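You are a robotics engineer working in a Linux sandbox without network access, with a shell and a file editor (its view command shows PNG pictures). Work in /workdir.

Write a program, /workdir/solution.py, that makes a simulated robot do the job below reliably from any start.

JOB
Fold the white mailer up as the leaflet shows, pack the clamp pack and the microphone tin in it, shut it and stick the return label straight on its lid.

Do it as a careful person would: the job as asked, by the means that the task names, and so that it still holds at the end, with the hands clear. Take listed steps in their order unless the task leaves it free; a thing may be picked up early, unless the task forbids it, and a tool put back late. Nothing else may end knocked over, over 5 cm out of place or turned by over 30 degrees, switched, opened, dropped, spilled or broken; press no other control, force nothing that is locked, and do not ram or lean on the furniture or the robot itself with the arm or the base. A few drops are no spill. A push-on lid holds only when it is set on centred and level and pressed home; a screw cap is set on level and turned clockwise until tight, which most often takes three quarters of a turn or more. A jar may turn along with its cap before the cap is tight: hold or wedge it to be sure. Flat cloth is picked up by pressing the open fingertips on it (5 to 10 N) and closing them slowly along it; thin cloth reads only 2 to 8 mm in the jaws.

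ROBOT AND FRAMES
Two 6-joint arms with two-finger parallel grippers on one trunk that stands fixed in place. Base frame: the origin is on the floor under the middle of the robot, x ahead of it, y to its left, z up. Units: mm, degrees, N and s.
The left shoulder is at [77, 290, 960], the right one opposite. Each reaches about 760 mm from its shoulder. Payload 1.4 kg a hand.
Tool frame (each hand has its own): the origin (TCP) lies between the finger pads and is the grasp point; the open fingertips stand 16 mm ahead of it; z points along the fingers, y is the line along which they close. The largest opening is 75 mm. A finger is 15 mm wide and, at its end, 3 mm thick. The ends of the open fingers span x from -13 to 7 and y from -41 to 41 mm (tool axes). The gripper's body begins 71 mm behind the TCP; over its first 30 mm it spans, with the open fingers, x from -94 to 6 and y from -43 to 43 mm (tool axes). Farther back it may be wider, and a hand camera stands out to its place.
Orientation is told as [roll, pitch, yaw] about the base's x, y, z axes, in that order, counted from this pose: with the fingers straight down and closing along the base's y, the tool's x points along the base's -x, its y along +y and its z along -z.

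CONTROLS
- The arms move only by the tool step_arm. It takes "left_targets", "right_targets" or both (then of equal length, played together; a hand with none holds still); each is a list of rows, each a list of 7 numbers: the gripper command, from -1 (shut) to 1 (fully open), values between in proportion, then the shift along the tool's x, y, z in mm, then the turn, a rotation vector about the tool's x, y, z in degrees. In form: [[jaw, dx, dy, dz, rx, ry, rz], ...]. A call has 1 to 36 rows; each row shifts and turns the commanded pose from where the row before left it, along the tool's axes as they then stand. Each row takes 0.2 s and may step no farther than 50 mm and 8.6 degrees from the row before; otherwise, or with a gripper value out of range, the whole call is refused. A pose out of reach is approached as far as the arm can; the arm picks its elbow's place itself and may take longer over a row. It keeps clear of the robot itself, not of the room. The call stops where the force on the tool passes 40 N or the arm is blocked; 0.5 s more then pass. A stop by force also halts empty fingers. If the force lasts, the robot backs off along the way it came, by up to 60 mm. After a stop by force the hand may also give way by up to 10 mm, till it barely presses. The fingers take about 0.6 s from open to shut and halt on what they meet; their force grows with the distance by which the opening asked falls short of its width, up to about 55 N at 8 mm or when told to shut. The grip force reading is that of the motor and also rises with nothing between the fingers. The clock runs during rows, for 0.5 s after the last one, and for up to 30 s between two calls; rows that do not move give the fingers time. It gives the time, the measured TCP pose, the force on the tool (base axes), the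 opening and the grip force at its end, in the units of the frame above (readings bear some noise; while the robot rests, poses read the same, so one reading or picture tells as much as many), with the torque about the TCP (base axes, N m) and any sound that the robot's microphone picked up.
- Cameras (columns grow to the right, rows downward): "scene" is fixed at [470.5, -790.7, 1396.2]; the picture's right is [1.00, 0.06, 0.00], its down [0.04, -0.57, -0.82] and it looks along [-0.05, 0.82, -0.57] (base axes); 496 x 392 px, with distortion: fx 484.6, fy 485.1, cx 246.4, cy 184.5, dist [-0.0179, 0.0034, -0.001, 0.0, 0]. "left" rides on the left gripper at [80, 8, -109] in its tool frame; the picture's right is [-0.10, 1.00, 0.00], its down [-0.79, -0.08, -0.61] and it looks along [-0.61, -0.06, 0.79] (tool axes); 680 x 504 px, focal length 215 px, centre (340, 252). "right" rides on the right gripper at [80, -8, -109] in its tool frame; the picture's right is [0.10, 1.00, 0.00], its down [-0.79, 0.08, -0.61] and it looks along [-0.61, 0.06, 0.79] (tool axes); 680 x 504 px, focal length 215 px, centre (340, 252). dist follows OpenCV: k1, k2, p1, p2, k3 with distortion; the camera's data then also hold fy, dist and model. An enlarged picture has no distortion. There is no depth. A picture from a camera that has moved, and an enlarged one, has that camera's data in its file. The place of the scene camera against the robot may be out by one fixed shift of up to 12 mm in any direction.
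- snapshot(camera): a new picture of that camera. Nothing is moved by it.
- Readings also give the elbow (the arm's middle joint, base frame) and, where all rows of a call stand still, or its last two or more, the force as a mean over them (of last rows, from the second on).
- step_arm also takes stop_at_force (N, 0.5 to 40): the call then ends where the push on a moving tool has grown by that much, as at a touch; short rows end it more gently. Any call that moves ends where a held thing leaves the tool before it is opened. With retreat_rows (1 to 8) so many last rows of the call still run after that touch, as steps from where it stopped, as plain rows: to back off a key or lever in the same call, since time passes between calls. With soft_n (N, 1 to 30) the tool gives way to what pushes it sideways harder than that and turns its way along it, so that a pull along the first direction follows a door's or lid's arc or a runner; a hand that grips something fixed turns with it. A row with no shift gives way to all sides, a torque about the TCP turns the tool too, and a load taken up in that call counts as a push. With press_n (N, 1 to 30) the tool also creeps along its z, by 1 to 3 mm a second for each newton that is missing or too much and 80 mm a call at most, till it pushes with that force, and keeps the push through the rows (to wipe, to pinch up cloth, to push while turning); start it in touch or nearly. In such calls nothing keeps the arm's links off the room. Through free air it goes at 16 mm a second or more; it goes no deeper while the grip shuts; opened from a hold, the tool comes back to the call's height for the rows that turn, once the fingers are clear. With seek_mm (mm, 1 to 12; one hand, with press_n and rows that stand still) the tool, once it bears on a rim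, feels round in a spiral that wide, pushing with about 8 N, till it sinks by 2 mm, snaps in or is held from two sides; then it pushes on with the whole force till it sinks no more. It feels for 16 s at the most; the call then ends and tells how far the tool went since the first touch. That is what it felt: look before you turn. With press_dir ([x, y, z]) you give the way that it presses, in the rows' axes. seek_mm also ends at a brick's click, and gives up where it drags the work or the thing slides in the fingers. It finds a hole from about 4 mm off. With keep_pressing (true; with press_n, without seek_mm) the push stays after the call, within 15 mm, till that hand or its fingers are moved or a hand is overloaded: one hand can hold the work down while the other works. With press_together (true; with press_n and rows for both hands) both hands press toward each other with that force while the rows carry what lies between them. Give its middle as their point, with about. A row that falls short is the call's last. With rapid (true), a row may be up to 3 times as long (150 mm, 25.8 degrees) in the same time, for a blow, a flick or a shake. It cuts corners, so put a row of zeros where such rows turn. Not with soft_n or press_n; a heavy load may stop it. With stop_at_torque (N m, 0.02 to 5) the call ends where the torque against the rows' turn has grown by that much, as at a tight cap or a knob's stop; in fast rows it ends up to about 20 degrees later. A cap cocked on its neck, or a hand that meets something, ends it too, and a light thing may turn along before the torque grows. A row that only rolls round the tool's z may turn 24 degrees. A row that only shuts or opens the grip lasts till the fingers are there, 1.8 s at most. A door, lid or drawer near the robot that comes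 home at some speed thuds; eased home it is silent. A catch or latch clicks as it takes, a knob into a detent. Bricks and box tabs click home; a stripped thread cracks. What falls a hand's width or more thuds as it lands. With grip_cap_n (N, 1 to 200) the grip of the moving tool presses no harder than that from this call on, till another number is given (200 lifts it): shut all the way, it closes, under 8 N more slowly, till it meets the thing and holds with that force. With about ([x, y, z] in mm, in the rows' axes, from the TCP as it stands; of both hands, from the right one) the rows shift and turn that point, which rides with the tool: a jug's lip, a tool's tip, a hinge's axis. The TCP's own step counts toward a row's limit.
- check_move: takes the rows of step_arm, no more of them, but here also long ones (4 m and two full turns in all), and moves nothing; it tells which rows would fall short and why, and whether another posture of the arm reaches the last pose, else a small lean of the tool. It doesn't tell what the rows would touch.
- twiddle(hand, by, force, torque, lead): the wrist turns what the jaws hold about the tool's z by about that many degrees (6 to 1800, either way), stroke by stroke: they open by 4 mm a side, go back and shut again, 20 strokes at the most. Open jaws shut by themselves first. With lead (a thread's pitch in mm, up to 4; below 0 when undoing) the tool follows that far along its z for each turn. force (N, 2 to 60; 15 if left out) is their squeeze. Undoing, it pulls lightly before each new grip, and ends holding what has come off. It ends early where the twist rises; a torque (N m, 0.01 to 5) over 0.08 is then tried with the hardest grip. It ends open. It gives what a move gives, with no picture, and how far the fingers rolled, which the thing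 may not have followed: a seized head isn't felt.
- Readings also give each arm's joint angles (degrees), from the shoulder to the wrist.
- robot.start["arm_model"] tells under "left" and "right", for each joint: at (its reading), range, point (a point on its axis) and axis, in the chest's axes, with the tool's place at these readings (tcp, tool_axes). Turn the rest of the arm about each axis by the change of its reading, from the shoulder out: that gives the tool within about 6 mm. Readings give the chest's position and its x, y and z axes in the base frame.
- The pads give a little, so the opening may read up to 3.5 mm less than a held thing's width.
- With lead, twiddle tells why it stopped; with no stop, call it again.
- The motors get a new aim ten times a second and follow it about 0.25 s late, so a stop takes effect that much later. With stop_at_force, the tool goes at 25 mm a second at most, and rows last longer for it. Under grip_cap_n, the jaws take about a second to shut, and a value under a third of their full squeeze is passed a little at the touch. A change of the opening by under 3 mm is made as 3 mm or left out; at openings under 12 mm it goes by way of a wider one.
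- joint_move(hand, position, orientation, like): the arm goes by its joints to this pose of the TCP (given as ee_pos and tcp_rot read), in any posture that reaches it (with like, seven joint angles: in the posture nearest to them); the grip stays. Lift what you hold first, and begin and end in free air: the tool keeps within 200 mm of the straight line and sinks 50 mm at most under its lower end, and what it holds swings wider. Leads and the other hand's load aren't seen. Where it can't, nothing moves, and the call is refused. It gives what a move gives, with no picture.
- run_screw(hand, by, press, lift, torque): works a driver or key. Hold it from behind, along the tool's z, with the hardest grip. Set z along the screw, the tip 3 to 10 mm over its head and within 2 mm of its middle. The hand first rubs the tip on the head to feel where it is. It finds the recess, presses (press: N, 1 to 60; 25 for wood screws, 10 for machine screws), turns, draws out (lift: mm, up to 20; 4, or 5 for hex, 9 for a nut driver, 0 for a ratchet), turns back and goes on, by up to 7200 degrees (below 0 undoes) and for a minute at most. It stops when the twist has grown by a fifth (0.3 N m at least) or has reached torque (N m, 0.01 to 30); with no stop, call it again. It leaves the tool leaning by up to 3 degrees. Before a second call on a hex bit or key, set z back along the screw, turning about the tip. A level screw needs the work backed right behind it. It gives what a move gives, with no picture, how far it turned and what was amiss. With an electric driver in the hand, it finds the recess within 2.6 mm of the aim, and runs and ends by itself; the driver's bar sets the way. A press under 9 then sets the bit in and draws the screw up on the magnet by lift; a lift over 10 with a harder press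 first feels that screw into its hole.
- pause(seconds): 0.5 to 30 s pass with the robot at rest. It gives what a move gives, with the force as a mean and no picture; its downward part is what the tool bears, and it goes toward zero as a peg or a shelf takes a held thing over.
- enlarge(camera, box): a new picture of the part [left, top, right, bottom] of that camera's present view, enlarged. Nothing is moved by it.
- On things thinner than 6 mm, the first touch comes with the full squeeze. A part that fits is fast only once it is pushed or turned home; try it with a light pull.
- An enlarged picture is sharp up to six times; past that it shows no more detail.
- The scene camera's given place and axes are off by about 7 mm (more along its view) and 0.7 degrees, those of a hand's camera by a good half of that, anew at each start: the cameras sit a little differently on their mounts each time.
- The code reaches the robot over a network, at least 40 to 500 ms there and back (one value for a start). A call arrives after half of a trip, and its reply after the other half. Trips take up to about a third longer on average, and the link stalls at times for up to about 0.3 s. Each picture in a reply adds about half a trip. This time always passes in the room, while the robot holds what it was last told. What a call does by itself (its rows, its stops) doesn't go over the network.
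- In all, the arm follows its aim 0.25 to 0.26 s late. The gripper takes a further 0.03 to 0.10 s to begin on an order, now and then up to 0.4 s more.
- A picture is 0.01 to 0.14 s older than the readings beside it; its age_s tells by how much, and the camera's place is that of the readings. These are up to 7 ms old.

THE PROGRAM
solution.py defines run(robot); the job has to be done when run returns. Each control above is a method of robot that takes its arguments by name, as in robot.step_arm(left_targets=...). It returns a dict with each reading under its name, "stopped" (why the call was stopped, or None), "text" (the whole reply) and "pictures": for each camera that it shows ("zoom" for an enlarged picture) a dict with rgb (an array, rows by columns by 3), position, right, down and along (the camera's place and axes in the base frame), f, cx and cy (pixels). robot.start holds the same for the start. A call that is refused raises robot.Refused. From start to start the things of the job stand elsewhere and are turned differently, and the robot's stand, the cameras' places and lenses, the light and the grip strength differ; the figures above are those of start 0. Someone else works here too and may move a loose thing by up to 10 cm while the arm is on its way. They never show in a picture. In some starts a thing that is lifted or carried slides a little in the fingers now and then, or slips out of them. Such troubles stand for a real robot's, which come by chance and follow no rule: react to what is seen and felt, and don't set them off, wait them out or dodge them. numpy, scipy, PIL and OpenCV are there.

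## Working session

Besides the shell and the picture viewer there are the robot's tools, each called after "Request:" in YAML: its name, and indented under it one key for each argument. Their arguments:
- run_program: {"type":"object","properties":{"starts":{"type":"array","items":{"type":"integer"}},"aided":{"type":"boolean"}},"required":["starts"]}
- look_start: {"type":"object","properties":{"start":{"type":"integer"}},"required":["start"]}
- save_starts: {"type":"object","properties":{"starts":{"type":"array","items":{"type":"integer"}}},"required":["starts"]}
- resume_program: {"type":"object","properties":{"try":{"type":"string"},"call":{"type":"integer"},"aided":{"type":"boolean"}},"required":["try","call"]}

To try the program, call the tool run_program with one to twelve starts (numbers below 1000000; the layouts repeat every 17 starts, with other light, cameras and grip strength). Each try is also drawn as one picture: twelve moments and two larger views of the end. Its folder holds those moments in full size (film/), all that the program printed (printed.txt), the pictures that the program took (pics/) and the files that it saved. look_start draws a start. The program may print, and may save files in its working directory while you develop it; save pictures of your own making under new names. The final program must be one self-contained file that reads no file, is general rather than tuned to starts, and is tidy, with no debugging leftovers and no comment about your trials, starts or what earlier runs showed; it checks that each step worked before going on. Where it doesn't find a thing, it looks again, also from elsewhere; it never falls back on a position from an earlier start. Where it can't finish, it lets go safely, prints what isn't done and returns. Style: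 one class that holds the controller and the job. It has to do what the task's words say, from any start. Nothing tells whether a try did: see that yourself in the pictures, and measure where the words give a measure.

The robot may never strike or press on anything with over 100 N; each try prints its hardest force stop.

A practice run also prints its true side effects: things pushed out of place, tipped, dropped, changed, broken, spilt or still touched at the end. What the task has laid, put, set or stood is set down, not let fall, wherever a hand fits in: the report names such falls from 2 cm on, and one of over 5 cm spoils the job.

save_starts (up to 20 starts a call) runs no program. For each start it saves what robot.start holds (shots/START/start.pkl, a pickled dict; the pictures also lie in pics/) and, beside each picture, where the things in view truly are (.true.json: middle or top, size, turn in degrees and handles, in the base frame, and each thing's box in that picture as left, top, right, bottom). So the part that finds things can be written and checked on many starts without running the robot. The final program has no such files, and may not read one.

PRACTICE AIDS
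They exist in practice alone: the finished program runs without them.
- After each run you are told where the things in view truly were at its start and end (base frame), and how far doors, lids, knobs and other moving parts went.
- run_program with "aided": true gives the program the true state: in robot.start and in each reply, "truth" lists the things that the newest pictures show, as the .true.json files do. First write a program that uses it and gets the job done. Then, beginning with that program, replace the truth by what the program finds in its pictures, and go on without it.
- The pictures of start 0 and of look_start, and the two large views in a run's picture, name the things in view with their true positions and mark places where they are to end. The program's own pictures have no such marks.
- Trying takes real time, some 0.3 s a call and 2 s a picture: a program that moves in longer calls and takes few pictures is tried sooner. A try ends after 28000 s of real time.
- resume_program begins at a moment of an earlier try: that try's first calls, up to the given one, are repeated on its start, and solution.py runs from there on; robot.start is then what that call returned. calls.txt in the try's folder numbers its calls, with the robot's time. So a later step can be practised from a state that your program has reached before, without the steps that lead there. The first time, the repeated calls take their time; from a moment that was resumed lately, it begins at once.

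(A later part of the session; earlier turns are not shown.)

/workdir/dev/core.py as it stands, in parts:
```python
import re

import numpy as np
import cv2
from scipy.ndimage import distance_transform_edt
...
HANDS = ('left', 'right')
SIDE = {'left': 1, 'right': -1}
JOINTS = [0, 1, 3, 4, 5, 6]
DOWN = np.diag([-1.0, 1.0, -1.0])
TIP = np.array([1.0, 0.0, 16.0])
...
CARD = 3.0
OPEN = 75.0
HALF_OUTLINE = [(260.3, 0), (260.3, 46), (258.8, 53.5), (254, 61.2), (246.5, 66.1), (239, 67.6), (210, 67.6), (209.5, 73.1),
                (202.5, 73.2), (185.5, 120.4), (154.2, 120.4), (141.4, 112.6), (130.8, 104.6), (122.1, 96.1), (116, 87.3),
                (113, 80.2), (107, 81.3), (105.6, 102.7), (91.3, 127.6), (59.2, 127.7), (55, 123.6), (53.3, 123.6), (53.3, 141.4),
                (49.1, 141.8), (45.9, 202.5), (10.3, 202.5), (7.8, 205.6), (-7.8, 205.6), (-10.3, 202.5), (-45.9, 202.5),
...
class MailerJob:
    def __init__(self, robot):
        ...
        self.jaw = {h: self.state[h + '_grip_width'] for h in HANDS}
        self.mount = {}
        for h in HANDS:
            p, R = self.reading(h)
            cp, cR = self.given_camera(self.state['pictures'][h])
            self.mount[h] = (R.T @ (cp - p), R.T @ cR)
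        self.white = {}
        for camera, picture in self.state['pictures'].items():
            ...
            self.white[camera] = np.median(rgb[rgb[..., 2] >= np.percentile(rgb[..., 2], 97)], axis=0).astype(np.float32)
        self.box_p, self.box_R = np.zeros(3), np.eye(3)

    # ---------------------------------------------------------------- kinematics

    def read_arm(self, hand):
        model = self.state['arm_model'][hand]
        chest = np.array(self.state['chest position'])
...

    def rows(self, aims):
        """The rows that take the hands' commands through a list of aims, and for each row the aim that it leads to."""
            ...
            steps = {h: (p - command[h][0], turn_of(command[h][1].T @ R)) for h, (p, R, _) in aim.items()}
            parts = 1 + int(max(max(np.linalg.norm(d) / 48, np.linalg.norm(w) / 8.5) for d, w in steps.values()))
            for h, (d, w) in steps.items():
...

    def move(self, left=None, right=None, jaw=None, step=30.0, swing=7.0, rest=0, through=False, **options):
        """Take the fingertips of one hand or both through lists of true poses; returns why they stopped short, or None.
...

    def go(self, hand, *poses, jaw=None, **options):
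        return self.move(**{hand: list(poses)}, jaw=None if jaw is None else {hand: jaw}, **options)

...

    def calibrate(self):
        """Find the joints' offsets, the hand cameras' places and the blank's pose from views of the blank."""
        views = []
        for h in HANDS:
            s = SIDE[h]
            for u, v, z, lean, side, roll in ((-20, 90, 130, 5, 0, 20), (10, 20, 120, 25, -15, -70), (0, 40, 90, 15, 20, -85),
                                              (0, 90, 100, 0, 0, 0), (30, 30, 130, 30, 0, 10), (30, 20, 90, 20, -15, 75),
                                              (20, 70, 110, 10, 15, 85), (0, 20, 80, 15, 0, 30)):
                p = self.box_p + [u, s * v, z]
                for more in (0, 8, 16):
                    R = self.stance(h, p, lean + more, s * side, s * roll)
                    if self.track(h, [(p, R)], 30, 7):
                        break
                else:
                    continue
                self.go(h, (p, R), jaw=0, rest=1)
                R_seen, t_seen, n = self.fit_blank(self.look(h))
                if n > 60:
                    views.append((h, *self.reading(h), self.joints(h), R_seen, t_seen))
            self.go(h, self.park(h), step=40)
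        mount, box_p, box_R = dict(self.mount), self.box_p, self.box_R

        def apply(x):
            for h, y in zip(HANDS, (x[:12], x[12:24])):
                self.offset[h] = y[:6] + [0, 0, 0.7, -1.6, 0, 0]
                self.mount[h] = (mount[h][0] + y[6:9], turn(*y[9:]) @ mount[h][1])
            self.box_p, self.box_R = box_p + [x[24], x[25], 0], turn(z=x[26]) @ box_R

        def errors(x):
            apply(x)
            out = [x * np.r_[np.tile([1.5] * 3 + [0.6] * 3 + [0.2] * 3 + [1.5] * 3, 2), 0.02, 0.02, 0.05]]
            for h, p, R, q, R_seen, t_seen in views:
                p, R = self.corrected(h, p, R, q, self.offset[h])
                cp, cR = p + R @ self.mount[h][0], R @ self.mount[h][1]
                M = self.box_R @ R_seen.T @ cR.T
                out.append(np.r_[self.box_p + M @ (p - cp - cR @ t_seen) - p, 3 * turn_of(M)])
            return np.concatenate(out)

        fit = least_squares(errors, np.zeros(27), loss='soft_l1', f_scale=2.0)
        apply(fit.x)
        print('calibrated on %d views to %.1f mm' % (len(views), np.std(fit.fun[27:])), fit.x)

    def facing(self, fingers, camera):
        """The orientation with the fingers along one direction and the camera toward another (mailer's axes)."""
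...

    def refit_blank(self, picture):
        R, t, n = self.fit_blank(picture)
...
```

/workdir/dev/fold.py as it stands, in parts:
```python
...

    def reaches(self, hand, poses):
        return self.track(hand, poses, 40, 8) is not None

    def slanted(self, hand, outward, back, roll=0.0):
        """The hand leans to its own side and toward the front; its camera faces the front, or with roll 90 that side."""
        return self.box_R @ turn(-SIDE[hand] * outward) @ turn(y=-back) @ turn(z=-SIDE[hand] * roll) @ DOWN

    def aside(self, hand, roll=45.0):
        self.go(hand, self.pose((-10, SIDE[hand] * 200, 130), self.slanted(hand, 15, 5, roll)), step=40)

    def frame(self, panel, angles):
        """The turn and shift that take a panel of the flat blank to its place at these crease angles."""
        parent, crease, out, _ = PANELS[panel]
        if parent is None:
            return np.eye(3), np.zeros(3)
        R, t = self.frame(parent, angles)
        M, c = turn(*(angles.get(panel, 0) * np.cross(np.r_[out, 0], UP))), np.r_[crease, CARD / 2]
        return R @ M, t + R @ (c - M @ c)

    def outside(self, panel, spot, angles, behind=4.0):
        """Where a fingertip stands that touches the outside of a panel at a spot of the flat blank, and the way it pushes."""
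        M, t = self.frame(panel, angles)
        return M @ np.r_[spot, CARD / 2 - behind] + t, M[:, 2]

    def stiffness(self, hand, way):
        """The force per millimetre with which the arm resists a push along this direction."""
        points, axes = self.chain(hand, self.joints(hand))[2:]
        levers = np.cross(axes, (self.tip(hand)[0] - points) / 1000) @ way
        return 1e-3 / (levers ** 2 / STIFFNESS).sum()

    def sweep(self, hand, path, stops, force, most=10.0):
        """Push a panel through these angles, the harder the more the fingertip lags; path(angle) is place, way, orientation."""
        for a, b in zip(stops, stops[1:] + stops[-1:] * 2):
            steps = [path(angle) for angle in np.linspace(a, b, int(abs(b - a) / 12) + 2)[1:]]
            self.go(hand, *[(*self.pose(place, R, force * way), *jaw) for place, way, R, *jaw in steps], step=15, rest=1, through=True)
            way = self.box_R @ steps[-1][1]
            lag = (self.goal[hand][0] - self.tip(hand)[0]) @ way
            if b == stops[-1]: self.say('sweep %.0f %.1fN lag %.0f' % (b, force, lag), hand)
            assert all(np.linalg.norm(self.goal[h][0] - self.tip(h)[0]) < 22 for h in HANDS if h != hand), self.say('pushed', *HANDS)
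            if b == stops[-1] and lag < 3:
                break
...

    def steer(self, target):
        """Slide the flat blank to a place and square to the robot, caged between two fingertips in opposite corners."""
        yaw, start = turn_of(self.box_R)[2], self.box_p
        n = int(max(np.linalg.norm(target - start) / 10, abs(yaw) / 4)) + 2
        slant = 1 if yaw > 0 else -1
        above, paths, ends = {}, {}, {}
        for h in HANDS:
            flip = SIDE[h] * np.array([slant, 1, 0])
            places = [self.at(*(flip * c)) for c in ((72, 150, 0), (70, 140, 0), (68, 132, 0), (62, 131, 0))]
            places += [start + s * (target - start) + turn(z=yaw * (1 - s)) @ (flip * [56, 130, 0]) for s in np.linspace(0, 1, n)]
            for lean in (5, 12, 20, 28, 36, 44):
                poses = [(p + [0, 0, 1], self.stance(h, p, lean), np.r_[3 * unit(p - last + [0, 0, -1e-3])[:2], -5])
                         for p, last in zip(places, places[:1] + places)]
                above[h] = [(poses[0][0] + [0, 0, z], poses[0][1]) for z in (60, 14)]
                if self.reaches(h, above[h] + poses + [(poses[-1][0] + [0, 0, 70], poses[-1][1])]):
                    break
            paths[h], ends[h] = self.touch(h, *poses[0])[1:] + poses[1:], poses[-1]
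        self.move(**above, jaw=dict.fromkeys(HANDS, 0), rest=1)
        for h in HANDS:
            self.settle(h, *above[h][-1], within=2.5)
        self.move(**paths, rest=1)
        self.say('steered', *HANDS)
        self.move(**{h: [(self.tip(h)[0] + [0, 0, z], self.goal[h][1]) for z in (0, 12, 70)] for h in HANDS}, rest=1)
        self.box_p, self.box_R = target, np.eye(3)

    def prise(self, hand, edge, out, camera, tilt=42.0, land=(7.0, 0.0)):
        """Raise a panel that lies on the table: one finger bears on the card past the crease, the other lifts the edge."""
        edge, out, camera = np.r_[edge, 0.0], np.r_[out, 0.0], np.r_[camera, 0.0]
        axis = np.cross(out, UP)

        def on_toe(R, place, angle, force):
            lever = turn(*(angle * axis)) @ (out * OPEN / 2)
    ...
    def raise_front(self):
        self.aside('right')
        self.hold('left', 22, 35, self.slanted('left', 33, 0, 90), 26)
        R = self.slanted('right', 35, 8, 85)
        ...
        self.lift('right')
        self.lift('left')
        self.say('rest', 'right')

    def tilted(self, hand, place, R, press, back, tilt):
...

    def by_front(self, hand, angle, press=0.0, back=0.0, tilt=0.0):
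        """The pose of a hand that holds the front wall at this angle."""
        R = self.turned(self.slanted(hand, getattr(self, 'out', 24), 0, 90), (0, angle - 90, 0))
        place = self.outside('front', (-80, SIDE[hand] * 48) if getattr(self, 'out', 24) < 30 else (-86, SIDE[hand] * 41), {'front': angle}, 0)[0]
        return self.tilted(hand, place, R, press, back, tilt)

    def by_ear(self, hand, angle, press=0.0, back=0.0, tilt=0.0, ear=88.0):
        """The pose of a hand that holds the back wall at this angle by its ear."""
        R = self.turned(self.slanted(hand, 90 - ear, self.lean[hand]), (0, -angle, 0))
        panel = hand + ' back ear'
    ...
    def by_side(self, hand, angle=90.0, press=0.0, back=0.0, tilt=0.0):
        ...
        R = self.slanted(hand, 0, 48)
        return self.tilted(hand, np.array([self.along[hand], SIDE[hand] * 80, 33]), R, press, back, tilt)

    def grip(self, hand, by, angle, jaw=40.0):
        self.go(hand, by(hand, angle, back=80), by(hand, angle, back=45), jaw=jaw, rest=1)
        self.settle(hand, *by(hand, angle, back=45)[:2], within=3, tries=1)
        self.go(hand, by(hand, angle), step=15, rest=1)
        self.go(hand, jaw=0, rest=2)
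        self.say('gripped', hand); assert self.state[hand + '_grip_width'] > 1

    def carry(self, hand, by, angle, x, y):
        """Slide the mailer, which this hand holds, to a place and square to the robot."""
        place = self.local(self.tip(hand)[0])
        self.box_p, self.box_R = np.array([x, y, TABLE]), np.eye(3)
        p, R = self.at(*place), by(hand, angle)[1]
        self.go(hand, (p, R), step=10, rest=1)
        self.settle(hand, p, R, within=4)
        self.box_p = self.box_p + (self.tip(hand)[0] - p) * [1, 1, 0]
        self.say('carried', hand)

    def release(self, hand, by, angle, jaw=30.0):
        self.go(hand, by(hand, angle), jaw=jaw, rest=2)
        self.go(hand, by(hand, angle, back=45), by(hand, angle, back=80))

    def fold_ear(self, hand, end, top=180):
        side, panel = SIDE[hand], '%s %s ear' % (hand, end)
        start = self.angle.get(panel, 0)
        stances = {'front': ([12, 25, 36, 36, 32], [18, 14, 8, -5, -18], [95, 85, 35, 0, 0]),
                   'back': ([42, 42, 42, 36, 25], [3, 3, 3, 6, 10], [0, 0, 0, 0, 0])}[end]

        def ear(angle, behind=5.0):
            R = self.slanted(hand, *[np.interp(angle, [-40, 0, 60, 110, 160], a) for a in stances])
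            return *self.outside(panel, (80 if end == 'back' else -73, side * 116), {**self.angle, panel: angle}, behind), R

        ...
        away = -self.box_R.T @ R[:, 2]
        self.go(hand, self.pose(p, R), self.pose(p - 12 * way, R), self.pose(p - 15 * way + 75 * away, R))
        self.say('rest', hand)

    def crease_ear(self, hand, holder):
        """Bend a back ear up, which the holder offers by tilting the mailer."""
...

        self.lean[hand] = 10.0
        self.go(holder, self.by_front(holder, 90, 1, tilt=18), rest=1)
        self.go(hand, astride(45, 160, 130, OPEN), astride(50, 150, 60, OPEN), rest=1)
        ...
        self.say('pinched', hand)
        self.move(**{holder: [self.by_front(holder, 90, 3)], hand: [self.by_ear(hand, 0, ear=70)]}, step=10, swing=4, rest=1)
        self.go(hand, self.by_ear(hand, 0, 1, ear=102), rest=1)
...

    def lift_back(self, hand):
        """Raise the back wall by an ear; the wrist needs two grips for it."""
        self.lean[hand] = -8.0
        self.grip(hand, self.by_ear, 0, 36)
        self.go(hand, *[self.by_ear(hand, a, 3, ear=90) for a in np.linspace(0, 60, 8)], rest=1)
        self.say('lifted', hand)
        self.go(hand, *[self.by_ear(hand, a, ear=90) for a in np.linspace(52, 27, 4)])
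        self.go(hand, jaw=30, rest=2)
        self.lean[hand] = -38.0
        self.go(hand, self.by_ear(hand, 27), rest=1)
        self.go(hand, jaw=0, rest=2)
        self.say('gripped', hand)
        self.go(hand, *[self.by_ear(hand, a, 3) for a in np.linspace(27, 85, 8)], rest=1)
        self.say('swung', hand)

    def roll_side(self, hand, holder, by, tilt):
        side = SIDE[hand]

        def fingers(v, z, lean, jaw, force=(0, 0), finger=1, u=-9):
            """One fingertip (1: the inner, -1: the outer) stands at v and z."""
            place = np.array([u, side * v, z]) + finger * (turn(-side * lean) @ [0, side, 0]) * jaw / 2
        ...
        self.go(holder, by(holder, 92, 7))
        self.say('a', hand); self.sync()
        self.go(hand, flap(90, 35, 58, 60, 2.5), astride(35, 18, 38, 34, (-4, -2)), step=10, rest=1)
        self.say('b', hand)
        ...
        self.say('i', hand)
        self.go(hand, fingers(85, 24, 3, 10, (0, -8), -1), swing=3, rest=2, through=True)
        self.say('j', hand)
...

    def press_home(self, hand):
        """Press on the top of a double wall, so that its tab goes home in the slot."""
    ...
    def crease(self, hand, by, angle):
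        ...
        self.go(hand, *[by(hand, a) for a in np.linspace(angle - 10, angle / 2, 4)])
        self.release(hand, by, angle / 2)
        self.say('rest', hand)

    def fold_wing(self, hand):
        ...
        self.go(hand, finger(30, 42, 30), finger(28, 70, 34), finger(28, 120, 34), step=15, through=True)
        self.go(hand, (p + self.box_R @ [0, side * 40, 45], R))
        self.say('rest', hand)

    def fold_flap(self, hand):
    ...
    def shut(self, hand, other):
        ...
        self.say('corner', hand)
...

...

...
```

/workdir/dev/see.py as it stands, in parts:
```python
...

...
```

```bash
cd /workdir; sh out.sh | cut -c1-500 | head -5; python3 show.py - : 4
```

```text
   ! 193 every row is in reach
{'stopped': None, 'text': 'every row is in reach', 'every row is in reach': '', 'pictures': {}}
   ! 194 left hand would fall short: row 2 (row 2: joint 4 at its end (1 is at the shoulder); short by 757.0 mm and 0.0 degrees; no clear posture reaches the last pose from here)
{'stopped': None, 'text': 'left hand would fall short: row 2 (row 2: joint 4 at its end (1 is at the shoulder); short by 757.0 mm and 0.0 degrees; no clear posture reaches the last pose from here)', 'left hand would fall short': 'row 2 (row 2: joint 4 at its end (1 is at the shoulder); short by 757.0 mm and 0.0 degrees; no clear posture reaches the last pose from here)', 'pictures': {}}
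   ! 195 left hand would fall short: row 1, 2 (row 1: the arm would meet the robot's body; short by 51.0 mm and 0.0 degrees; no clear posture reaches the last pose from here)
/workdir/runs/079_start0 12
```

View /workdir/tmp/a.jpg

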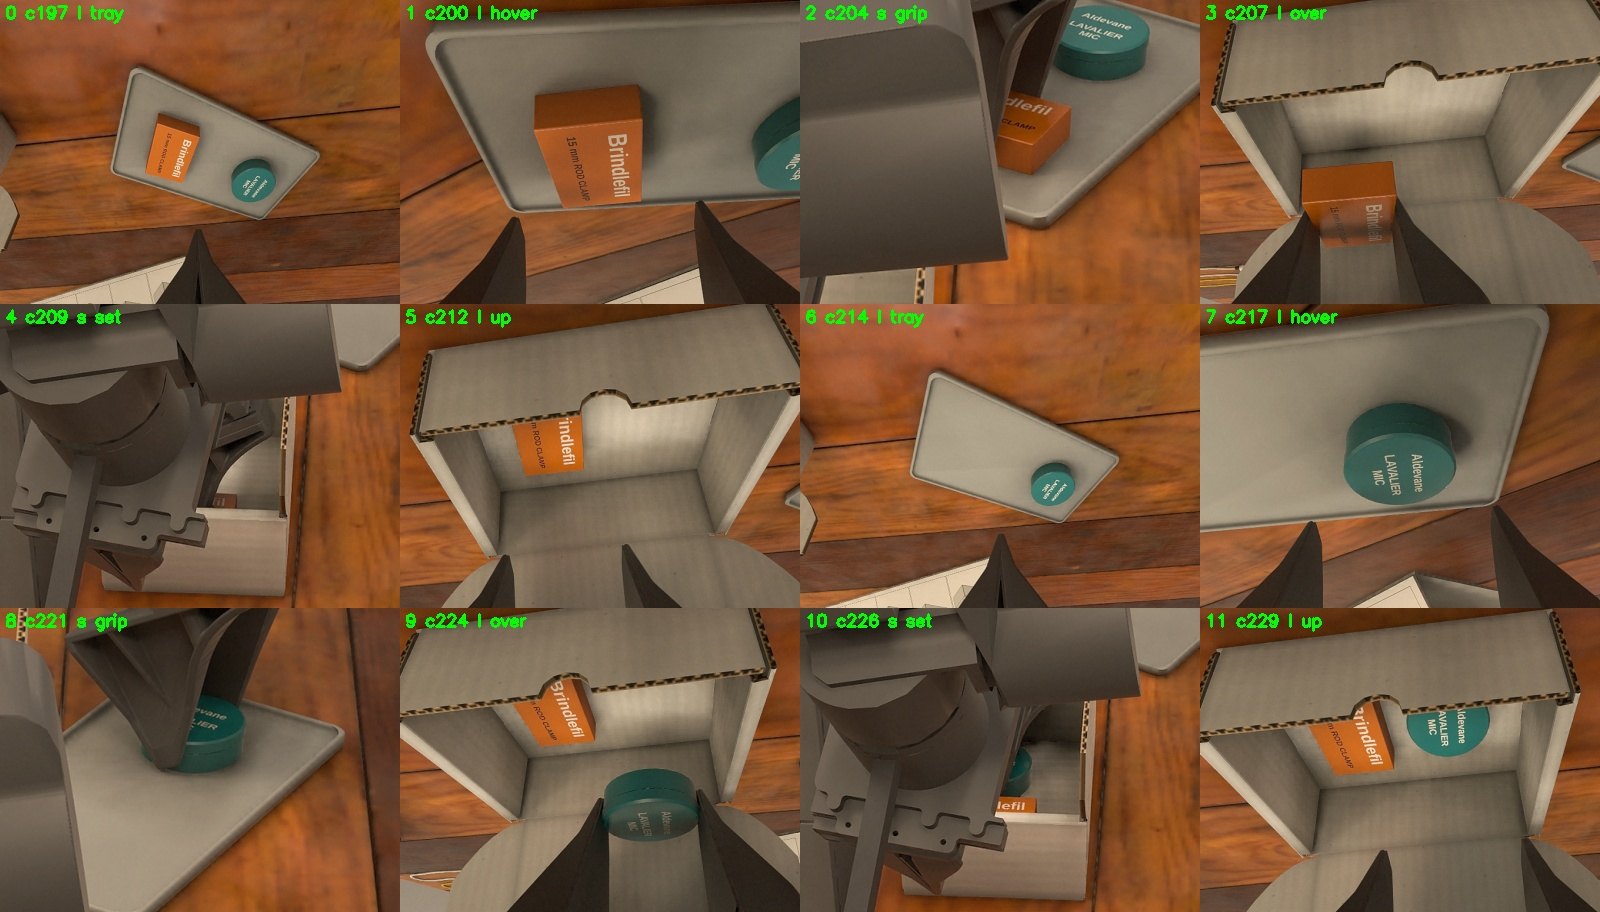

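```bash
cd /workdir; python3 - <<'E'
import re
t=open('dev/core.py').read()
def rep(a,b,n=1):
    global t
    assert t.count(a)>=1,a
    t=t.replace(a,b) if n==0 else t.replace(a,b,n)
rep("import re\n","import re\nfrom functools import partial\nfrom itertools import product\n")
rep("SIDE = {'left': 1, 'right': -1}\n","SIDE = {'left': 1, 'right': -1}\nOTHER = {'left': 'right', 'right': 'left'}\n")
rep("""        self.box_p, self.box_R = np.zeros(3), np.eye(3)
""","""        self.box_p, self.box_R = np.zeros(3), np.eye(3)
        self.angle = dict.fromkeys(PANELS, 0.0)
        self.grips = {}
        self.views = []
        self.room = None
""")
rep("def rows(self, aims):","def rows(self, aims, longest=1):")
rep("np.linalg.norm(w) / 8.5) for d, w in steps.values()))","np.linalg.norm(w) / 8.5) for d, w in steps.values()) / longest)")
a=t.index("    def move(self"); b=t.index("    def go(self")
t=t[:a]+'''    def reaches(self, hand, poses):
        aims = self.track(hand, poses, 40, 8)
        if aims is None:
            return False
        rows = self.rows([{hand: aim} for aim in aims[::-1 - len(aims) // 36][::-1]], longest=100)[0]
        return 'short' not in self.robot.check_move(**{hand + '_targets': rows[hand]})['text']

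    def move(self, left=None, right=None, jaw=None, step=30.0, swing=7.0, rest=0, **options):
        """Take the fingertips of one hand or both through lists of true poses; raises RuntimeError if they are stopped."""
        paths = {h: poses for h, poses in zip(HANDS, (left, right)) if poses is not None}
        self.jaw.update(jaw or {})
        tracks = {h: self.track(h, poses, step, swing) for h, poses in paths.items()}
        if any(t is None for t in tracks.values()):
            raise RuntimeError('a pose is out of reach')
        still = {h: (*self.command[h], self.jaw[h]) for h in HANDS}
        aims = [{h: t[min(k, len(t) - 1)] if t else still[h] for h, t in tracks.items()}
                for k in range(max(map(len, tracks.values())) + rest)]
        goals = {**self.goal, **{h: self.full(path[-1]) for h, path in paths.items() if path}}
        while aims:
            rows, index = self.rows(aims)
            done = index[36] if len(index) > 36 else len(aims)
            self.state = self.robot.step_arm(**{h + '_targets': r[:np.searchsorted(index, done)] for h, r in rows.items()}, **options)
            self.clicks += 'click' in self.state['text']
            stop = self.state['stopped'] or ''.join(re.findall('.*out of reach.*', self.state['text']))
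            if not stop:
                for h, (p, R, width) in aims[done - 1].items():
                    self.command[h], self.jaw[h] = (p, R), width
                aims = aims[done:]
                continue
            row = re.search(r'row (\\d+)', stop)
            done = index[min(int(row.group(1)), len(index)) - 1] if row else 0
            for h in HANDS if self.state['stopped'] else rows:
                self.command[h], self.goal[h] = self.reading(h), self.full(self.tip(h))
                self.jaw[h] = aims[done].get(h, still[h])[2]
            if 'left the tool' not in stop:
                raise RuntimeError(stop)
            aims = [{**still, **aim} for aim in aims[done:]]
        self.goal = goals

'''+t[b:]
rep("        self.grips = {}\n","        self.grips = {}\n        self.clicks = 0\n")
rep("        return self.move(**{hand: list(poses)}","        self.move(**{hand: list(poses)}")
a=t.index("    def calibrate(self")
t=t[:a]+'''    def calibrate(self):
        """Find the joints' offsets, the hand cameras' mounts and the blank's pose from views of the blank, and map the table."""
        views = []
        middle = np.clip(self.box_p, [320, -40, TABLE], [440, 40, TABLE])
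        for h in HANDS:
            s = SIDE[h]
            for u, v, z, lean, side, roll in ((-20, 90, 130, 5, 0, 20), (10, 20, 120, 25, -15, -70), (0, 40, 90, 15, 20, -85),
                                              (0, 90, 100, 0, 0, 0), (30, 30, 130, 30, 0, 10), (30, 20, 90, 20, -15, 75),
                                              (20, 70, 110, 10, 15, 85), (0, 20, 80, 15, 0, 30)):
                p = middle + [u, s * v, z]
                poses = ((p, self.stance(h, p, lean + more, s * side, s * roll)) for more in (0, 8, 16))
                pose = next((pose for pose in poses if self.reaches(h, [pose])), None)
                if pose:
                    self.go(h, pose, jaw=0, rest=1)
                    picture = self.look(h)
                    R, t, n = self.fit_blank(picture)
                    if n > 60:
                        views.append((picture, *self.reading(h), self.joints(h), R, t))
            self.go(h, self.park(h), step=40)
        self.views.append((self.box_p, self.box_R, views))

        def errors(x):
            out = [x[:24] * np.tile([1.5] * 3 + [0.6] * 3 + [0.2] * 3 + [1.5] * 3, 2), 0.02 * x[24:]]
            for h, y in zip(HANDS, (x[:12], x[12:24])):
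                self.offset[h] = y[:6] + [0, 0, 0.7, -1.6, 0, 0]
                self.mount[h] = (self.given_mount[h][0] + y[6:9], turn(*y[9:]) @ self.given_mount[h][1])
            for (box_p, box_R, views), y in zip(self.views, x[24:].reshape(-1, 3)):
                self.box_p, self.box_R = box_p + [y[0], y[1], 0], turn(z=y[2]) @ box_R
                for picture, p, R, q, R_seen, t_seen in views:
                    h = picture['camera']
                    p, R = self.corrected(h, p, R, q, self.offset[h])
                    M = self.box_R @ R_seen.T @ (R @ self.mount[h][1]).T
                    out.append(np.r_[self.box_p - M @ R @ (self.mount[h][0] + self.mount[h][1] @ t_seen) - p, 3 * turn_of(M)])
                    picture['R'] = self.box_R @ R_seen.T
                    picture['p'] = self.box_p - picture['R'] @ t_seen
            return np.concatenate(out)

        fit = least_squares(errors, np.zeros(24 + 3 * len(self.views)), loss='soft_l1', f_scale=2.0)
        self.log('calibrated on %d views to %.1f mm' % (len(views), np.std(errors(fit.x)[len(fit.x):])), fit.x)
        for h in HANDS:
            self.goal[h] = self.full(self.tip(h))
        self.survey([view[0] for view in views] + [self.look(h) for h in HANDS])

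'''+t[t.index("    def facing(self"):t.index("    def refit_blank")].rstrip()+'\n'
rep("        self.mount = {}\n","        self.given_mount = {}\n")
rep("            self.mount[h] = (R.T @ (cp - p), R.T @ cR)\n","            self.given_mount[h] = (R.T @ (cp - p), R.T @ cR)\n        self.mount = dict(self.given_mount)\n")
open('dev/core.py','w').write(t)

t=open('dev/see.py').read()
rep("""        _, parts, sizes, _ = cv2.connectedComponentsWithStats(free, connectivity=4)
        free = parts == 1 + sizes[1:, cv2.CC_STAT_AREA].argmax()
""","""        _, parts, sizes, _ = cv2.connectedComponentsWithStats(1 - free)
        free[sizes[parts, cv2.CC_STAT_AREA] < 150] = 1
        _, parts, sizes, _ = cv2.connectedComponentsWithStats(cv2.morphologyEx(free, cv2.MORPH_OPEN, np.ones((9, 9), np.uint8)))
        free = parts == 1 + sizes[1:, cv2.CC_STAT_AREA].argmax()
""")
rep("np.arange(-45, 91, CELL)","np.arange(-60, 91, CELL)")
rep("""    def place_for(self, footprint, x, y):
        \"\"\"The place nearest to (x, y) at which this footprint, square to the robot, has room around it.\"\"\"
""","""    def place_for(self, x, y, front, back=260, left=206, right=206):
        \"\"\"The place nearest to (x, y) where the blank has room, square to the robot, as far as it extends to each side.\"\"\"
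        footprint = self.rim_points(np.clip(OUTLINE * [1.03, 1.0], [-front, -right], [back, left]))[0]
""")
open('dev/see.py','w').write(t)

t=open('dev/fold.py').read()
t=t.replace(", through=True","")
rep('''    def reaches(self, hand, poses):
        return self.track(hand, poses, 40, 8) is not None

''','')
rep('''    def aside(self, hand, roll=45.0):
        self.go(hand, self.pose((-10, SIDE[hand] * 200, 130), self.slanted(hand, 15, 5, roll)), step=40)
''','''    def aside(self, hand, *rolls):
        """Put the hand out of the way, turned to each of these rolls in turn; with no roll its camera overlooks the mailer."""
        self.go(hand, *[self.pose((-10, SIDE[hand] * 210, 135), self.slanted(hand, 20, 5, roll)) for roll in rolls], step=40, rest=1)
''')
rep("""            assert all(np.linalg.norm(self.goal[h][0] - self.tip(h)[0]) < 22 for h in HANDS if h != hand), self.say('pushed', *HANDS)
""","""            if np.linalg.norm(self.goal[OTHER[hand]][0] - self.tip(OTHER[hand])[0]) > 22:
                raise RuntimeError('the mailer gave way instead of its crease')
""")
a=t.index("    def steer(self"); b=t.index("    def prise(self")
t=t[:a]+'''    def steer(self, target):
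        """Slide the flat blank to a place and square to the robot, caged between two fingertips in opposite corners."""
        yaw, start = turn_of(self.box_R)[2], self.box_p
        swing = np.clip(yaw, -60, 60)
        n = int(max(np.linalg.norm(target - start) / 10, abs(swing) / 4)) + 2
        above, paths, ends = {}, {}, {}
        for h in HANDS:
            flip = SIDE[h] * np.array([1 if yaw > 0 else -1, 1, 0])
            places = [self.at(*(flip * c)) for c in ((72, 150, 0), (70, 140, 0), (68, 132, 0), (62, 131, 0))]
            places += [start + s * (target - start) + turn(z=yaw - s * swing) @ (flip * [56, 130, 0]) for s in np.linspace(0, 1, n)]
            for roll, lean in product((0, -80 * SIDE[h]), (5, 12, -8, 20, 28, 36, 44)):
                poses = [(p + [0, 0, 1], self.stance(h, p, lean, 0, roll), np.r_[3 * unit(p - last + [0, 0, -1e-3])[:2], -5])
                         for p, last in zip(places, places[:1] + places)]
                above[h] = [(poses[0][0] + [0, 0, z], poses[0][1]) for z in (90, 16)]
                if self.reaches(h, above[h] + poses + [(poses[-1][0] + [0, 0, 70], poses[-1][1])]):
                    break
            paths[h], ends[h] = self.touch(h, *poses[0]) + poses[1:], poses[-1]
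        self.move(**above, jaw=dict.fromkeys(HANDS, 0), rest=1)
        for h in HANDS:
            self.settle(h, *above[h][-1], within=2.5)
        self.move(**paths, rest=1)
        for _ in range(2):
            self.say('steered', *HANDS)
            lag = {h: (ends[h][0] - self.tip(h)[0]) * [1, 1, 0] for h in HANDS}
            if 4 < max(map(np.linalg.norm, lag.values())) < 45:
                self.move(**{h: [(self.goal[h][0] + lag[h], *ends[h][1:])] for h in HANDS}, step=8, rest=1)
        self.box_p = (self.tip('left')[0] + self.tip('right')[0]) / 2 * [1, 1, 0] + TABLE * UP
        self.box_R = turn(z=yaw - swing)
        self.move(**{h: [(self.tip(h)[0] + [0, 0, z], self.goal[h][1]) for z in (0, 12, 70)] for h in HANDS}, rest=1)

'''+t[b:]
rep("""        self.aside('right')
        self.hold(""","""        self.aside('right', 45)
        self.hold(""")
rep("""        self.lift('left')
        self.say('rest', 'right')
""","""        self.lift('left')
        self.angle.update({'front': 95, 'left front ear': -42, 'right front ear': -42})
""")
rep("def by_front(self, hand, angle, press=0.0, back=0.0, tilt=0.0):","def by_front(self, hand, angle, press=0.0, back=0.0, tilt=0.0, lean=24.0):")
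rep("getattr(self, 'out', 24), 0, 90)","lean, 0, 90)")
rep("(-80, SIDE[hand] * 48) if getattr(self, 'out', 24) < 30 else (-86, SIDE[hand] * 41)","(-72 - lean / 3, SIDE[hand] * (57 - 0.38 * lean))")
rep("    def by_ear(self, hand, angle, press=0.0, back=0.0, tilt=0.0, ear=88.0):",'''    def by_rim(self, hand, angle, press=0.0, back=0.0):
        """The pose of a hand that holds the front wall and keeps out of the way of the lid."""
        return self.by_front(hand, angle, press, back, lean=42)

    def by_ear(self, hand, angle, press=0.0, back=0.0, tilt=0.0, ear=88.0, lean=-38.0):''')
rep("90 - ear, self.lean[hand])","90 - ear, lean)")
rep("[self.along[hand], SIDE[hand] * 80, 33]","[2, SIDE[hand] * 80, 33]")
a=t.index("    def grip(self"); b=t.index("    def fold_ear(self")
t=t[:a]+'''    def grip(self, hand, by, angle, jaw=40.0):
        """Take hold of a panel; by(hand, angle) is the pose for it."""
        self.go(hand, by(hand, angle, back=80), by(hand, angle, back=45), jaw=jaw, rest=1)
        self.settle(hand, *by(hand, angle, back=45)[:2], within=3, tries=1)
        self.go(hand, by(hand, angle), step=15, rest=1)
        self.clamp(hand, by)

    def clamp(self, hand, by):
        self.go(hand, jaw=0, rest=2)
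        self.grips[hand] = by
        self.say('gripped', hand)
        if self.state[hand + '_grip_width'] < 1:
            raise RuntimeError('the fingers missed the card')

    def carry(self, hand, angle, target):
        """Slide the mailer, which this hand holds, to a place and square to the robot."""
        place = self.local(self.tip(hand)[0])
        self.box_p, self.box_R = target, np.eye(3)
        p, R = self.at(*place), self.grips[hand](hand, angle)[1]
        self.go(hand, (p, R), step=10, rest=1)
        self.settle(hand, p, R, within=4)
        self.box_p = self.box_p + (self.tip(hand)[0] - p) * [1, 1, 0]
        self.say('carried', hand)

    def release(self, hand, angle=90.0):
        by = self.grips.pop(hand)
        self.go(hand, by(hand, angle), jaw=30, rest=2)
        self.go(hand, by(hand, angle, back=45), by(hand, angle, back=80))

'''+t[b:]
rep("start = self.angle.get(panel, 0)","start = self.angle[panel]")
rep("""self.pose(p - 15 * way + 75 * away, R))
        self.say('rest', hand)
""","""self.pose(p - 15 * way + 75 * away, R))
        self.angle[panel] = 92
""")
rep("        self.lean[hand] = 10.0\n","        by_ear = partial(self.by_ear, lean=10)\n")
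a=t.index("    def crease_ear(self"); b=t.index("    def lift_back(self")
t=t[:a]+t[a:b].replace("self.by_ear(hand","by_ear(hand").replace("        self.say('rest', hand)\n","        self.angle[hand + ' back ear'] = 52\n")+t[b:]
a=t.index("    def lift_back(self"); b=t.index("    def roll_side(self")
t=t[:a]+'''    def lift_back(self, hand):
        """Raise the back wall by an ear; from flat the wrist needs two grips for it."""
        start = self.angle['back']
        if start < 18:
            by_ear = partial(self.by_ear, lean=-8)
            self.grip(hand, by_ear, start, 36)
            self.go(hand, *[by_ear(hand, a, 3, ear=90) for a in np.linspace(start, 60, 8)], rest=1)
            self.say('lifted', hand)
            start = 27
            self.go(hand, *[by_ear(hand, a, ear=90) for a in np.linspace(52, start, 4)])
            self.go(hand, jaw=30, rest=2)
            self.go(hand, self.by_ear(hand, start), rest=1)
            self.clamp(hand, self.by_ear)
        else:
            self.grip(hand, self.by_ear, start, 36)
        self.go(hand, *[self.by_ear(hand, a, 3) for a in np.linspace(start, 85, 8)], rest=1)
        self.angle['back'] = 85
        self.say('swung', hand)

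'''+t[b:]
rep("    def roll_side(self, hand, holder, by, tilt):\n        side = SIDE[hand]\n","    def roll_side(self, hand, tilt):\n        \"\"\"Raise a side wall from below, while the other hand tilts the mailer, and roll its inner wall over the ears.\"\"\"\n        side, holder = SIDE[hand], OTHER[hand]\n        by = self.grips[holder]\n")
rep("        self.say('a', hand); self.sync()\n","        self.angle.update({'back': 90, hand + ' outer': 88, hand + ' top': 20, hand + ' inner': 15})\n        self.say('a', hand)\n        self.see(hand)\n")
a=t.index("        self.go(hand, fingers(85, 24, 3, 10, (0, -8), -1)"); b=t.index("    def press_home(self")
t=t[:a]+'''        self.go(hand, fingers(85, 24, 3, 10, (0, -8), -1), swing=3, rest=2)
        self.say('j', hand)
        self.angle.update({hand + ' outer': 90, hand + ' top': 84, hand + ' inner': 96})

    def squeeze(self, hand):
        """Squeeze a double wall till its tab stands over the slot."""
        self.go(hand, self.pose((-9, SIDE[hand] * 80, 24), self.slanted(hand, 1, 30)), jaw=0, rest=4, grip_cap_n=22)
        self.say('squeezed', hand)
        self.go(hand, self.by_side(hand), jaw=30, rest=2, grip_cap_n=200)
        self.say('open', hand)

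'''+t[b:]
rep("""        self.release(hand, by, angle / 2)
        self.say('rest', hand)
""","""        self.release(hand, angle / 2)
""")
rep("""[0, side * 40, 45], R))
        self.say('rest', hand)
""","""[0, side * 40, 45], R))
        self.angle[hand + ' wing'] = 91
""")
rep("self.release(other, self.by_front, 90); self.aside(other, 80); self.sync()","self.release(other)\n        self.aside(other, 80, 0)\n        self.angle['flap'] = 122\n        self.see(other)")
rep("            self.say('lid %d' % lid, hand); assert np.linalg.norm(self.goal[hand][0] - self.tip(hand)[0]) < 25; self.sync()\n        assert self.T()['lid']['now'] > 58\n",
"""            self.say('lid %d' % lid, hand)
            self.angle['lid'] = lid
            self.see(other, 'lid')
            if self.angle['lid'] < lid - 14:
                raise RuntimeError('the lid did not follow the fingers')
""")
rep("""        self.lift(other, 120)
        self.say('rest', other)
""","""        self.lift(other, 120)
        self.angle.update({'lid': 90, 'flap': 88})
""")
open('dev/fold.py','w').write(t)
E
cat > dev/job.py <<'E'

    # ---------------------------------------------------------------- packing and labelling

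    def pick(self, hand, name):
        """Take a thing with the hand leaning as it has to in the mailer; returns its width in the fingers."""
        p, yaw = self.find_thing(hand, name)
        away = self.stance(hand, p)
        if name == 'tin':
            grips = [(turn_of(away @ DOWN)[2] + a, 48) for a in (0, 30, -30, 60, -60, 90, -90)]
        else:
            grips = sorted([(yaw + a, 56 if a % 180 else 40) for a in (0, 90, 180, 270)],
                           key=lambda g: np.linalg.norm(turn_of(away.T @ turn(z=g[0]) @ DOWN)) + 3 * g[1])
        for bearing, width in grips:
            R = turn(z=bearing) @ turn(y=-PACKING_LEAN) @ DOWN
            if self.reaches(hand, [(p + z * UP, R) for z in (100, -16, 40)]):
                break
        self.go(hand, (p + 90 * UP, R), (p + 30 * UP, R), jaw=OPEN, rest=1)
        self.settle(hand, p + 30 * UP, R, within=2)
        near = self.find_thing(hand, name, p)[0]
        if np.linalg.norm(near - p) > 15:
            raise RuntimeError('the %s has been moved' % name)
        self.go(hand, (self.goal[hand][0] + near - p - 36 * UP, R), step=6, rest=1)
        self.settle(hand, near - 12 * UP, R, within=2, tries=2)
        self.go(hand, jaw=0, rest=2, grip_cap_n=12)
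        self.say('picked', hand)
        self.lift(hand, 45)
        return width

    def pack(self, hand, name, v):
        width = self.pick(hand, name)
        R = self.slanted(hand, 0, PACKING_LEAN)
        over = self.pose((-6, v, 85), R)
        for path in ([self.pose((-6, SIDE[hand] * 175, 50), R)], [self.pose((-6, SIDE[hand] * 140, 85), R), over]):
            self.go(hand, *path, step=20, rest=1)
            if abs(self.state[hand + '_grip_width'] - width) > 6:
                raise RuntimeError('the %s is not in the fingers' % name)
        self.settle(hand, *over[:2], within=2)
        p = self.goal[hand][0] * [1, 1, 0] + (TABLE + 7) * UP
        self.go(hand, (p + 23 * UP, R), *self.touch(hand, p, R, -4 * UP), step=12, rest=1)
        self.say('set', hand)
        self.go(hand, jaw=width + 8, rest=2, grip_cap_n=200)
        p = self.tip(hand)[0]
        self.go(hand, (p, R), (p + self.box_R @ [-5, 0, 40], R), (p + self.box_R @ [-15, 0, 110], R), step=15, rest=1)
        self.packed[name] = self.holds_thing(hand, name)

    def take_label(self, hand):
        """Pinch the end of the label that stands out from its feeder and peel it off; returns the hand's stance to it."""
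        middle, M = self.find_label(hand)
        for lean, roll in product((45, 35, 25, 15), (90, -90)):
            stance = turn(y=-lean) @ turn(z=roll) @ DOWN
            p, R = middle + M @ [-29, 0, 0], M @ stance
            above = [(p - 60 * R[:, 2] + 50 * UP, R), (p - 40 * R[:, 2], R)]
            if self.reaches(hand, above + [(p, R), (p + M @ [-25, 0, 90], R), self.pose((-10, SIDE[hand] * 150, 170), self.box_R @ stance),
                                           self.pose((-45, 0, 70), self.box_R @ stance)]):
                break
        self.go(hand, *above, jaw=44, rest=1)
        self.settle(hand, *above[1], within=2)
        self.go(hand, (self.goal[hand][0] + 40 * R[:, 2], R), step=10, rest=1)
        self.settle(hand, p, R, within=2, tries=2)
        self.go(hand, jaw=0, rest=2)
        self.say('pinch', hand)
        self.go(hand, (p + M @ [-12, 0, 30], R), (p + M @ [-25, 0, 90], R), step=8)
        return stance

    def stick_label(self, hand):
        """Lay the label on the lid from its far end, hold it there with the other hand, let go and smooth it down."""
        other, R = OTHER[hand], self.box_R @ self.take_label(hand)
        self.go(hand, self.pose((-10, SIDE[hand] * 150, 170), R), self.pose((-12, 0, LID_TOP + 85), R), rest=1)
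        self.settle(hand, *self.goal[hand][:2], within=2)
        length, v, yaw = self.held_label(hand)
        R = self.turned(R, (0, 0, -yaw))
        slopes = np.radians([65, 48, 35, 20, 6])
        arc = [self.pose((42.5 - length * np.cos(a), -v, LID_TOP + length * np.sin(a)), R) for a in slopes]
        self.go(hand, *arc[:2], step=8, rest=1)
        self.settle(hand, *arc[1][:2], within=1.5, tries=2)
        self.go(hand, *[(p + self.goal[hand][0] - arc[1][0], R) for p, *_ in arc[2:]], step=5, rest=1)
        self.say('laid', hand)
        finger = self.slanted(other, 52, -12, 45)
        self.go(other, self.pose((18, SIDE[other] * 60, 140), finger), self.pose((18, 0, LID_TOP + 20), finger), jaw=0, rest=1)
        self.settle(other, *self.goal[other][:2], within=3, tries=1)
        self.go(other, *self.touch(other, *self.pose((18, 0, LID_TOP + 2), finger, -6 * UP)), rest=2)
        self.go(hand, jaw=12, rest=2)
        self.go(hand, self.pose((-55, 0, LID_TOP + 16), R), self.pose((-75, 0, LID_TOP + 36), R), step=6)
        self.go(hand, self.pose((-60, SIDE[hand] * 110, 130), R))
        self.aside(hand, 0)
        self.lift(other, 120)

    def smooth_label(self, hand):
        """Press the label down all over."""
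        R = self.slanted(hand, 12, 10, 0)
        self.go(hand, self.pose((0, 0, 120), R), self.pose((0, 0, LID_TOP + 16), R), jaw=24, rest=1)
        self.settle(hand, *self.goal[hand][:2], within=2, tries=2)
        for u in (0, 17, 34, -17, -34):
            self.go(hand, *self.touch(hand, *self.pose((u, 0, LID_TOP + 2), R, -7 * UP)), rest=2)
            self.say('smooth', hand)
            self.go(hand, self.pose((u, 0, LID_TOP + 14), R))
        self.lift(hand, 120)

    # ---------------------------------------------------------------- the job

    def inspect(self, *doubtful):
        """Put the free hands aside and look at the mailer."""
        free = [h for h in HANDS if h not in self.grips]
        for h in free:
            rolled = abs(self.box_R[:, 1] @ self.goal[h][1][:, 0]) > 0.4
            self.aside(h, *([80] if rolled else []), 0)
        self.see(free, *doubtful)

    def let_go(self, *hands):
        """Open the fingers and draw the hands back the way that they came."""
        for h in hands:
            self.grips.pop(h, None)
            p, R = self.tip(h)
            self.go(h, (p, R), jaw=min(OPEN, self.state[h + '_grip_width'] + 25), rest=2, grip_cap_n=200)
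            back = unit(UP - R[:, 2])
            self.go(h, (p + max(30, (TABLE + 130 - p[2]) / back[2]) * back, R), step=15)

    def achieve(self, panel, least, step, *arguments, tries=3):
        """Repeat a step till the pictures show the panel at this angle at least."""
        for _ in range(tries):
            if self.angle[panel] >= least:
                return
            try:
                step(*arguments)
            except RuntimeError as trouble:
                self.log('trouble with the', panel, ':', trouble); self.say('trouble', *HANDS)
                self.let_go(*HANDS)
            self.inspect(panel)
            self.say('> ' + panel)
        if self.angle[panel] < least:
            raise RuntimeError('the %s is not folded' % panel)

    def steady(self, hand, by, place):
        """Have this hand, and no other, hold the mailer by its front wall, at this place."""
        if OTHER[hand] in self.grips or self.grips.get(hand, by) != by:
            for h in list(self.grips):
                self.release(h)
            self.inspect()
        if hand not in self.grips:
            self.aside(hand, 80)
            self.grip(hand, by, self.angle['front'])
        self.bring(hand, 90, place)

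    def bring(self, hand, angle, place):
        if np.linalg.norm(place - self.box_p) > 12 or abs(turn_of(self.box_R)[2]) > 4:
            self.carry(hand, angle, place)
            self.inspect()

    def square_blank(self):
        for _ in range(4):
            target = self.place_for(378, -8, front=112)
            self.log('target', target, self.note, 'from', self.box_p, turn_of(self.box_R)[2])
            if np.linalg.norm(target - self.box_p) < 18 and abs(turn_of(self.box_R)[2]) < 6:
                return
            try:
                self.steer(target)
            except RuntimeError as trouble:
                self.log('trouble with the blank:', trouble)
                self.let_go(*HANDS)
            self.locate_blank()
        raise RuntimeError('the blank is not squared')

    def prise_front(self):
        self.prise('right', (-109, -45), (-1, 0), (0, -1), 44)
        self.angle['front'] = 17

    def front_ear(self, hand):
        holder = OTHER[hand]
        self.steady(holder, self.by_front, self.place_for(378, -8, front=60))
        self.go(holder, self.by_front(holder, 82, 6))
        self.angle['front'] = 82
        self.fold_ear(hand, 'front')
        self.go(holder, self.by_front(holder, 90, 3))
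        self.angle['front'] = 90

    def back_ear(self, hand):
        self.steady(OTHER[hand], self.by_front, self.place_for(378, -8, front=60))
        if self.angle[hand + ' back ear'] < 25:
            self.crease_ear(hand, OTHER[hand])
        else:
            self.fold_ear(hand, 'back')

    def first_side(self):
        if self.grips.get('right') != self.by_ear:
            self.steady('left', self.by_front, self.place_for(352, -8, front=45))
            self.go('left', self.by_front('left', 90, 3))
            self.lift_back('right')
            self.release('left')
            self.inspect('back')
        self.bring('right', 85, self.place_for(378, -8, front=60, back=100, left=220))
        self.close_side('left', 13)

    def second_side(self):
        if self.grips.get('left') != self.by_side:
            self.grip('left', self.by_side, 90, 30)
        if 'right' in self.grips:
            self.release('right')
            self.inspect()
        self.bring('left', 90, self.place_for(380, 35, front=60, back=100, left=100))
        self.close_side('right', 24)

    def close_side(self, hand, tilt):
        clicks = self.clicks
        self.roll_side(hand, tilt)
        self.squeeze(hand)
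        if self.clicks == clicks:
            self.press_home(hand)
        else:
            self.go(hand, self.by_side(hand, back=80))
        self.log('clicks', self.clicks - clicks)

    def wing(self, hand):
        holder = OTHER[hand]
        self.steady(holder, self.by_rim, self.place_for(388, 42, front=60, back=100, left=100, right=100))
        self.go(holder, self.by_rim(holder, 90, 6))
        self.aside(hand, 80)
        if self.angle[hand + ' wing'] < 25:
            self.crease(hand, self.by_wing, 102)
            self.angle[hand + ' wing'] = 50
        else:
            self.fold_wing(hand)

    def flap(self):
        self.steady('left', self.by_rim, self.place_for(388, 42, front=60, back=100, left=100, right=100))
        self.go('left', self.by_rim('left', 90, 6))
        self.aside('right', 80)
        high = self.pose((40, -130, 225), self.slanted('right', 40, 0, 90))
        self.go('right', high)
        if self.angle['flap'] < 25:
            self.crease('right', self.by_flap, 92)
            self.angle['flap'] = 43
            self.go('right', high)
        else:
            self.fold_flap('right')
            self.shut('right', 'left')

    def work(self):
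        self.locate_blank()
        self.calibrate()
        self.square_blank()
        self.calibrate()
        self.achieve('front', 10, self.prise_front, tries=5)
        self.achieve('front', 84, self.raise_front)
        for hand in HANDS:
            self.achieve(hand + ' front ear', 84, self.front_ear, hand)
            self.achieve(hand + ' back ear', 84, self.back_ear, hand, tries=5)
        self.achieve('left outer', 85, self.first_side, tries=1)
        self.achieve('right outer', 85, self.second_side, tries=1)
        self.release('left')
        self.inspect()
        self.packed = {}
        for name, v in (('pack', -29), ('tin', 28)):
            self.pack('left', name, v)
        self.inspect()
        for hand in HANDS:
            self.achieve(hand + ' wing', 82, self.wing, hand, tries=5)
        self.achieve('lid', 85, self.flap, tries=3)
        self.stick_label('right')
        self.inspect()
        self.smooth_label('left')
        self.inspect()
E
python3 - <<'E'
t=open('/workdir/dev/core.py').read()
t=t.replace("OPEN = 75.0\n","OPEN = 75.0\nLID_TOP = 58.0\nPACKING_LEAN = 29.0\n")
open('/workdir/dev/core.py','w').write(t)
t=open('/workdir/dev/see.py').read()
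t+='''
    def locate_blank(self):
        """Find the flat blank from the parked hands."""
        for h in HANDS:
            self.go(h, self.park(h), jaw=0, step=40, rest=1)
        pictures = [self.look(camera) for camera in (*HANDS, 'scene')]
        match = self.find_blank(pictures)
        self.log('blank', match, self.box_p, turn_of(self.box_R)[2])
        if match < 0.45:
            raise RuntimeError('the blank is not to be seen')
        if self.views:
            self.see(HANDS)
'''
open('/workdir/dev/see.py','w').write(t)
E
```

```text
(no output)
```

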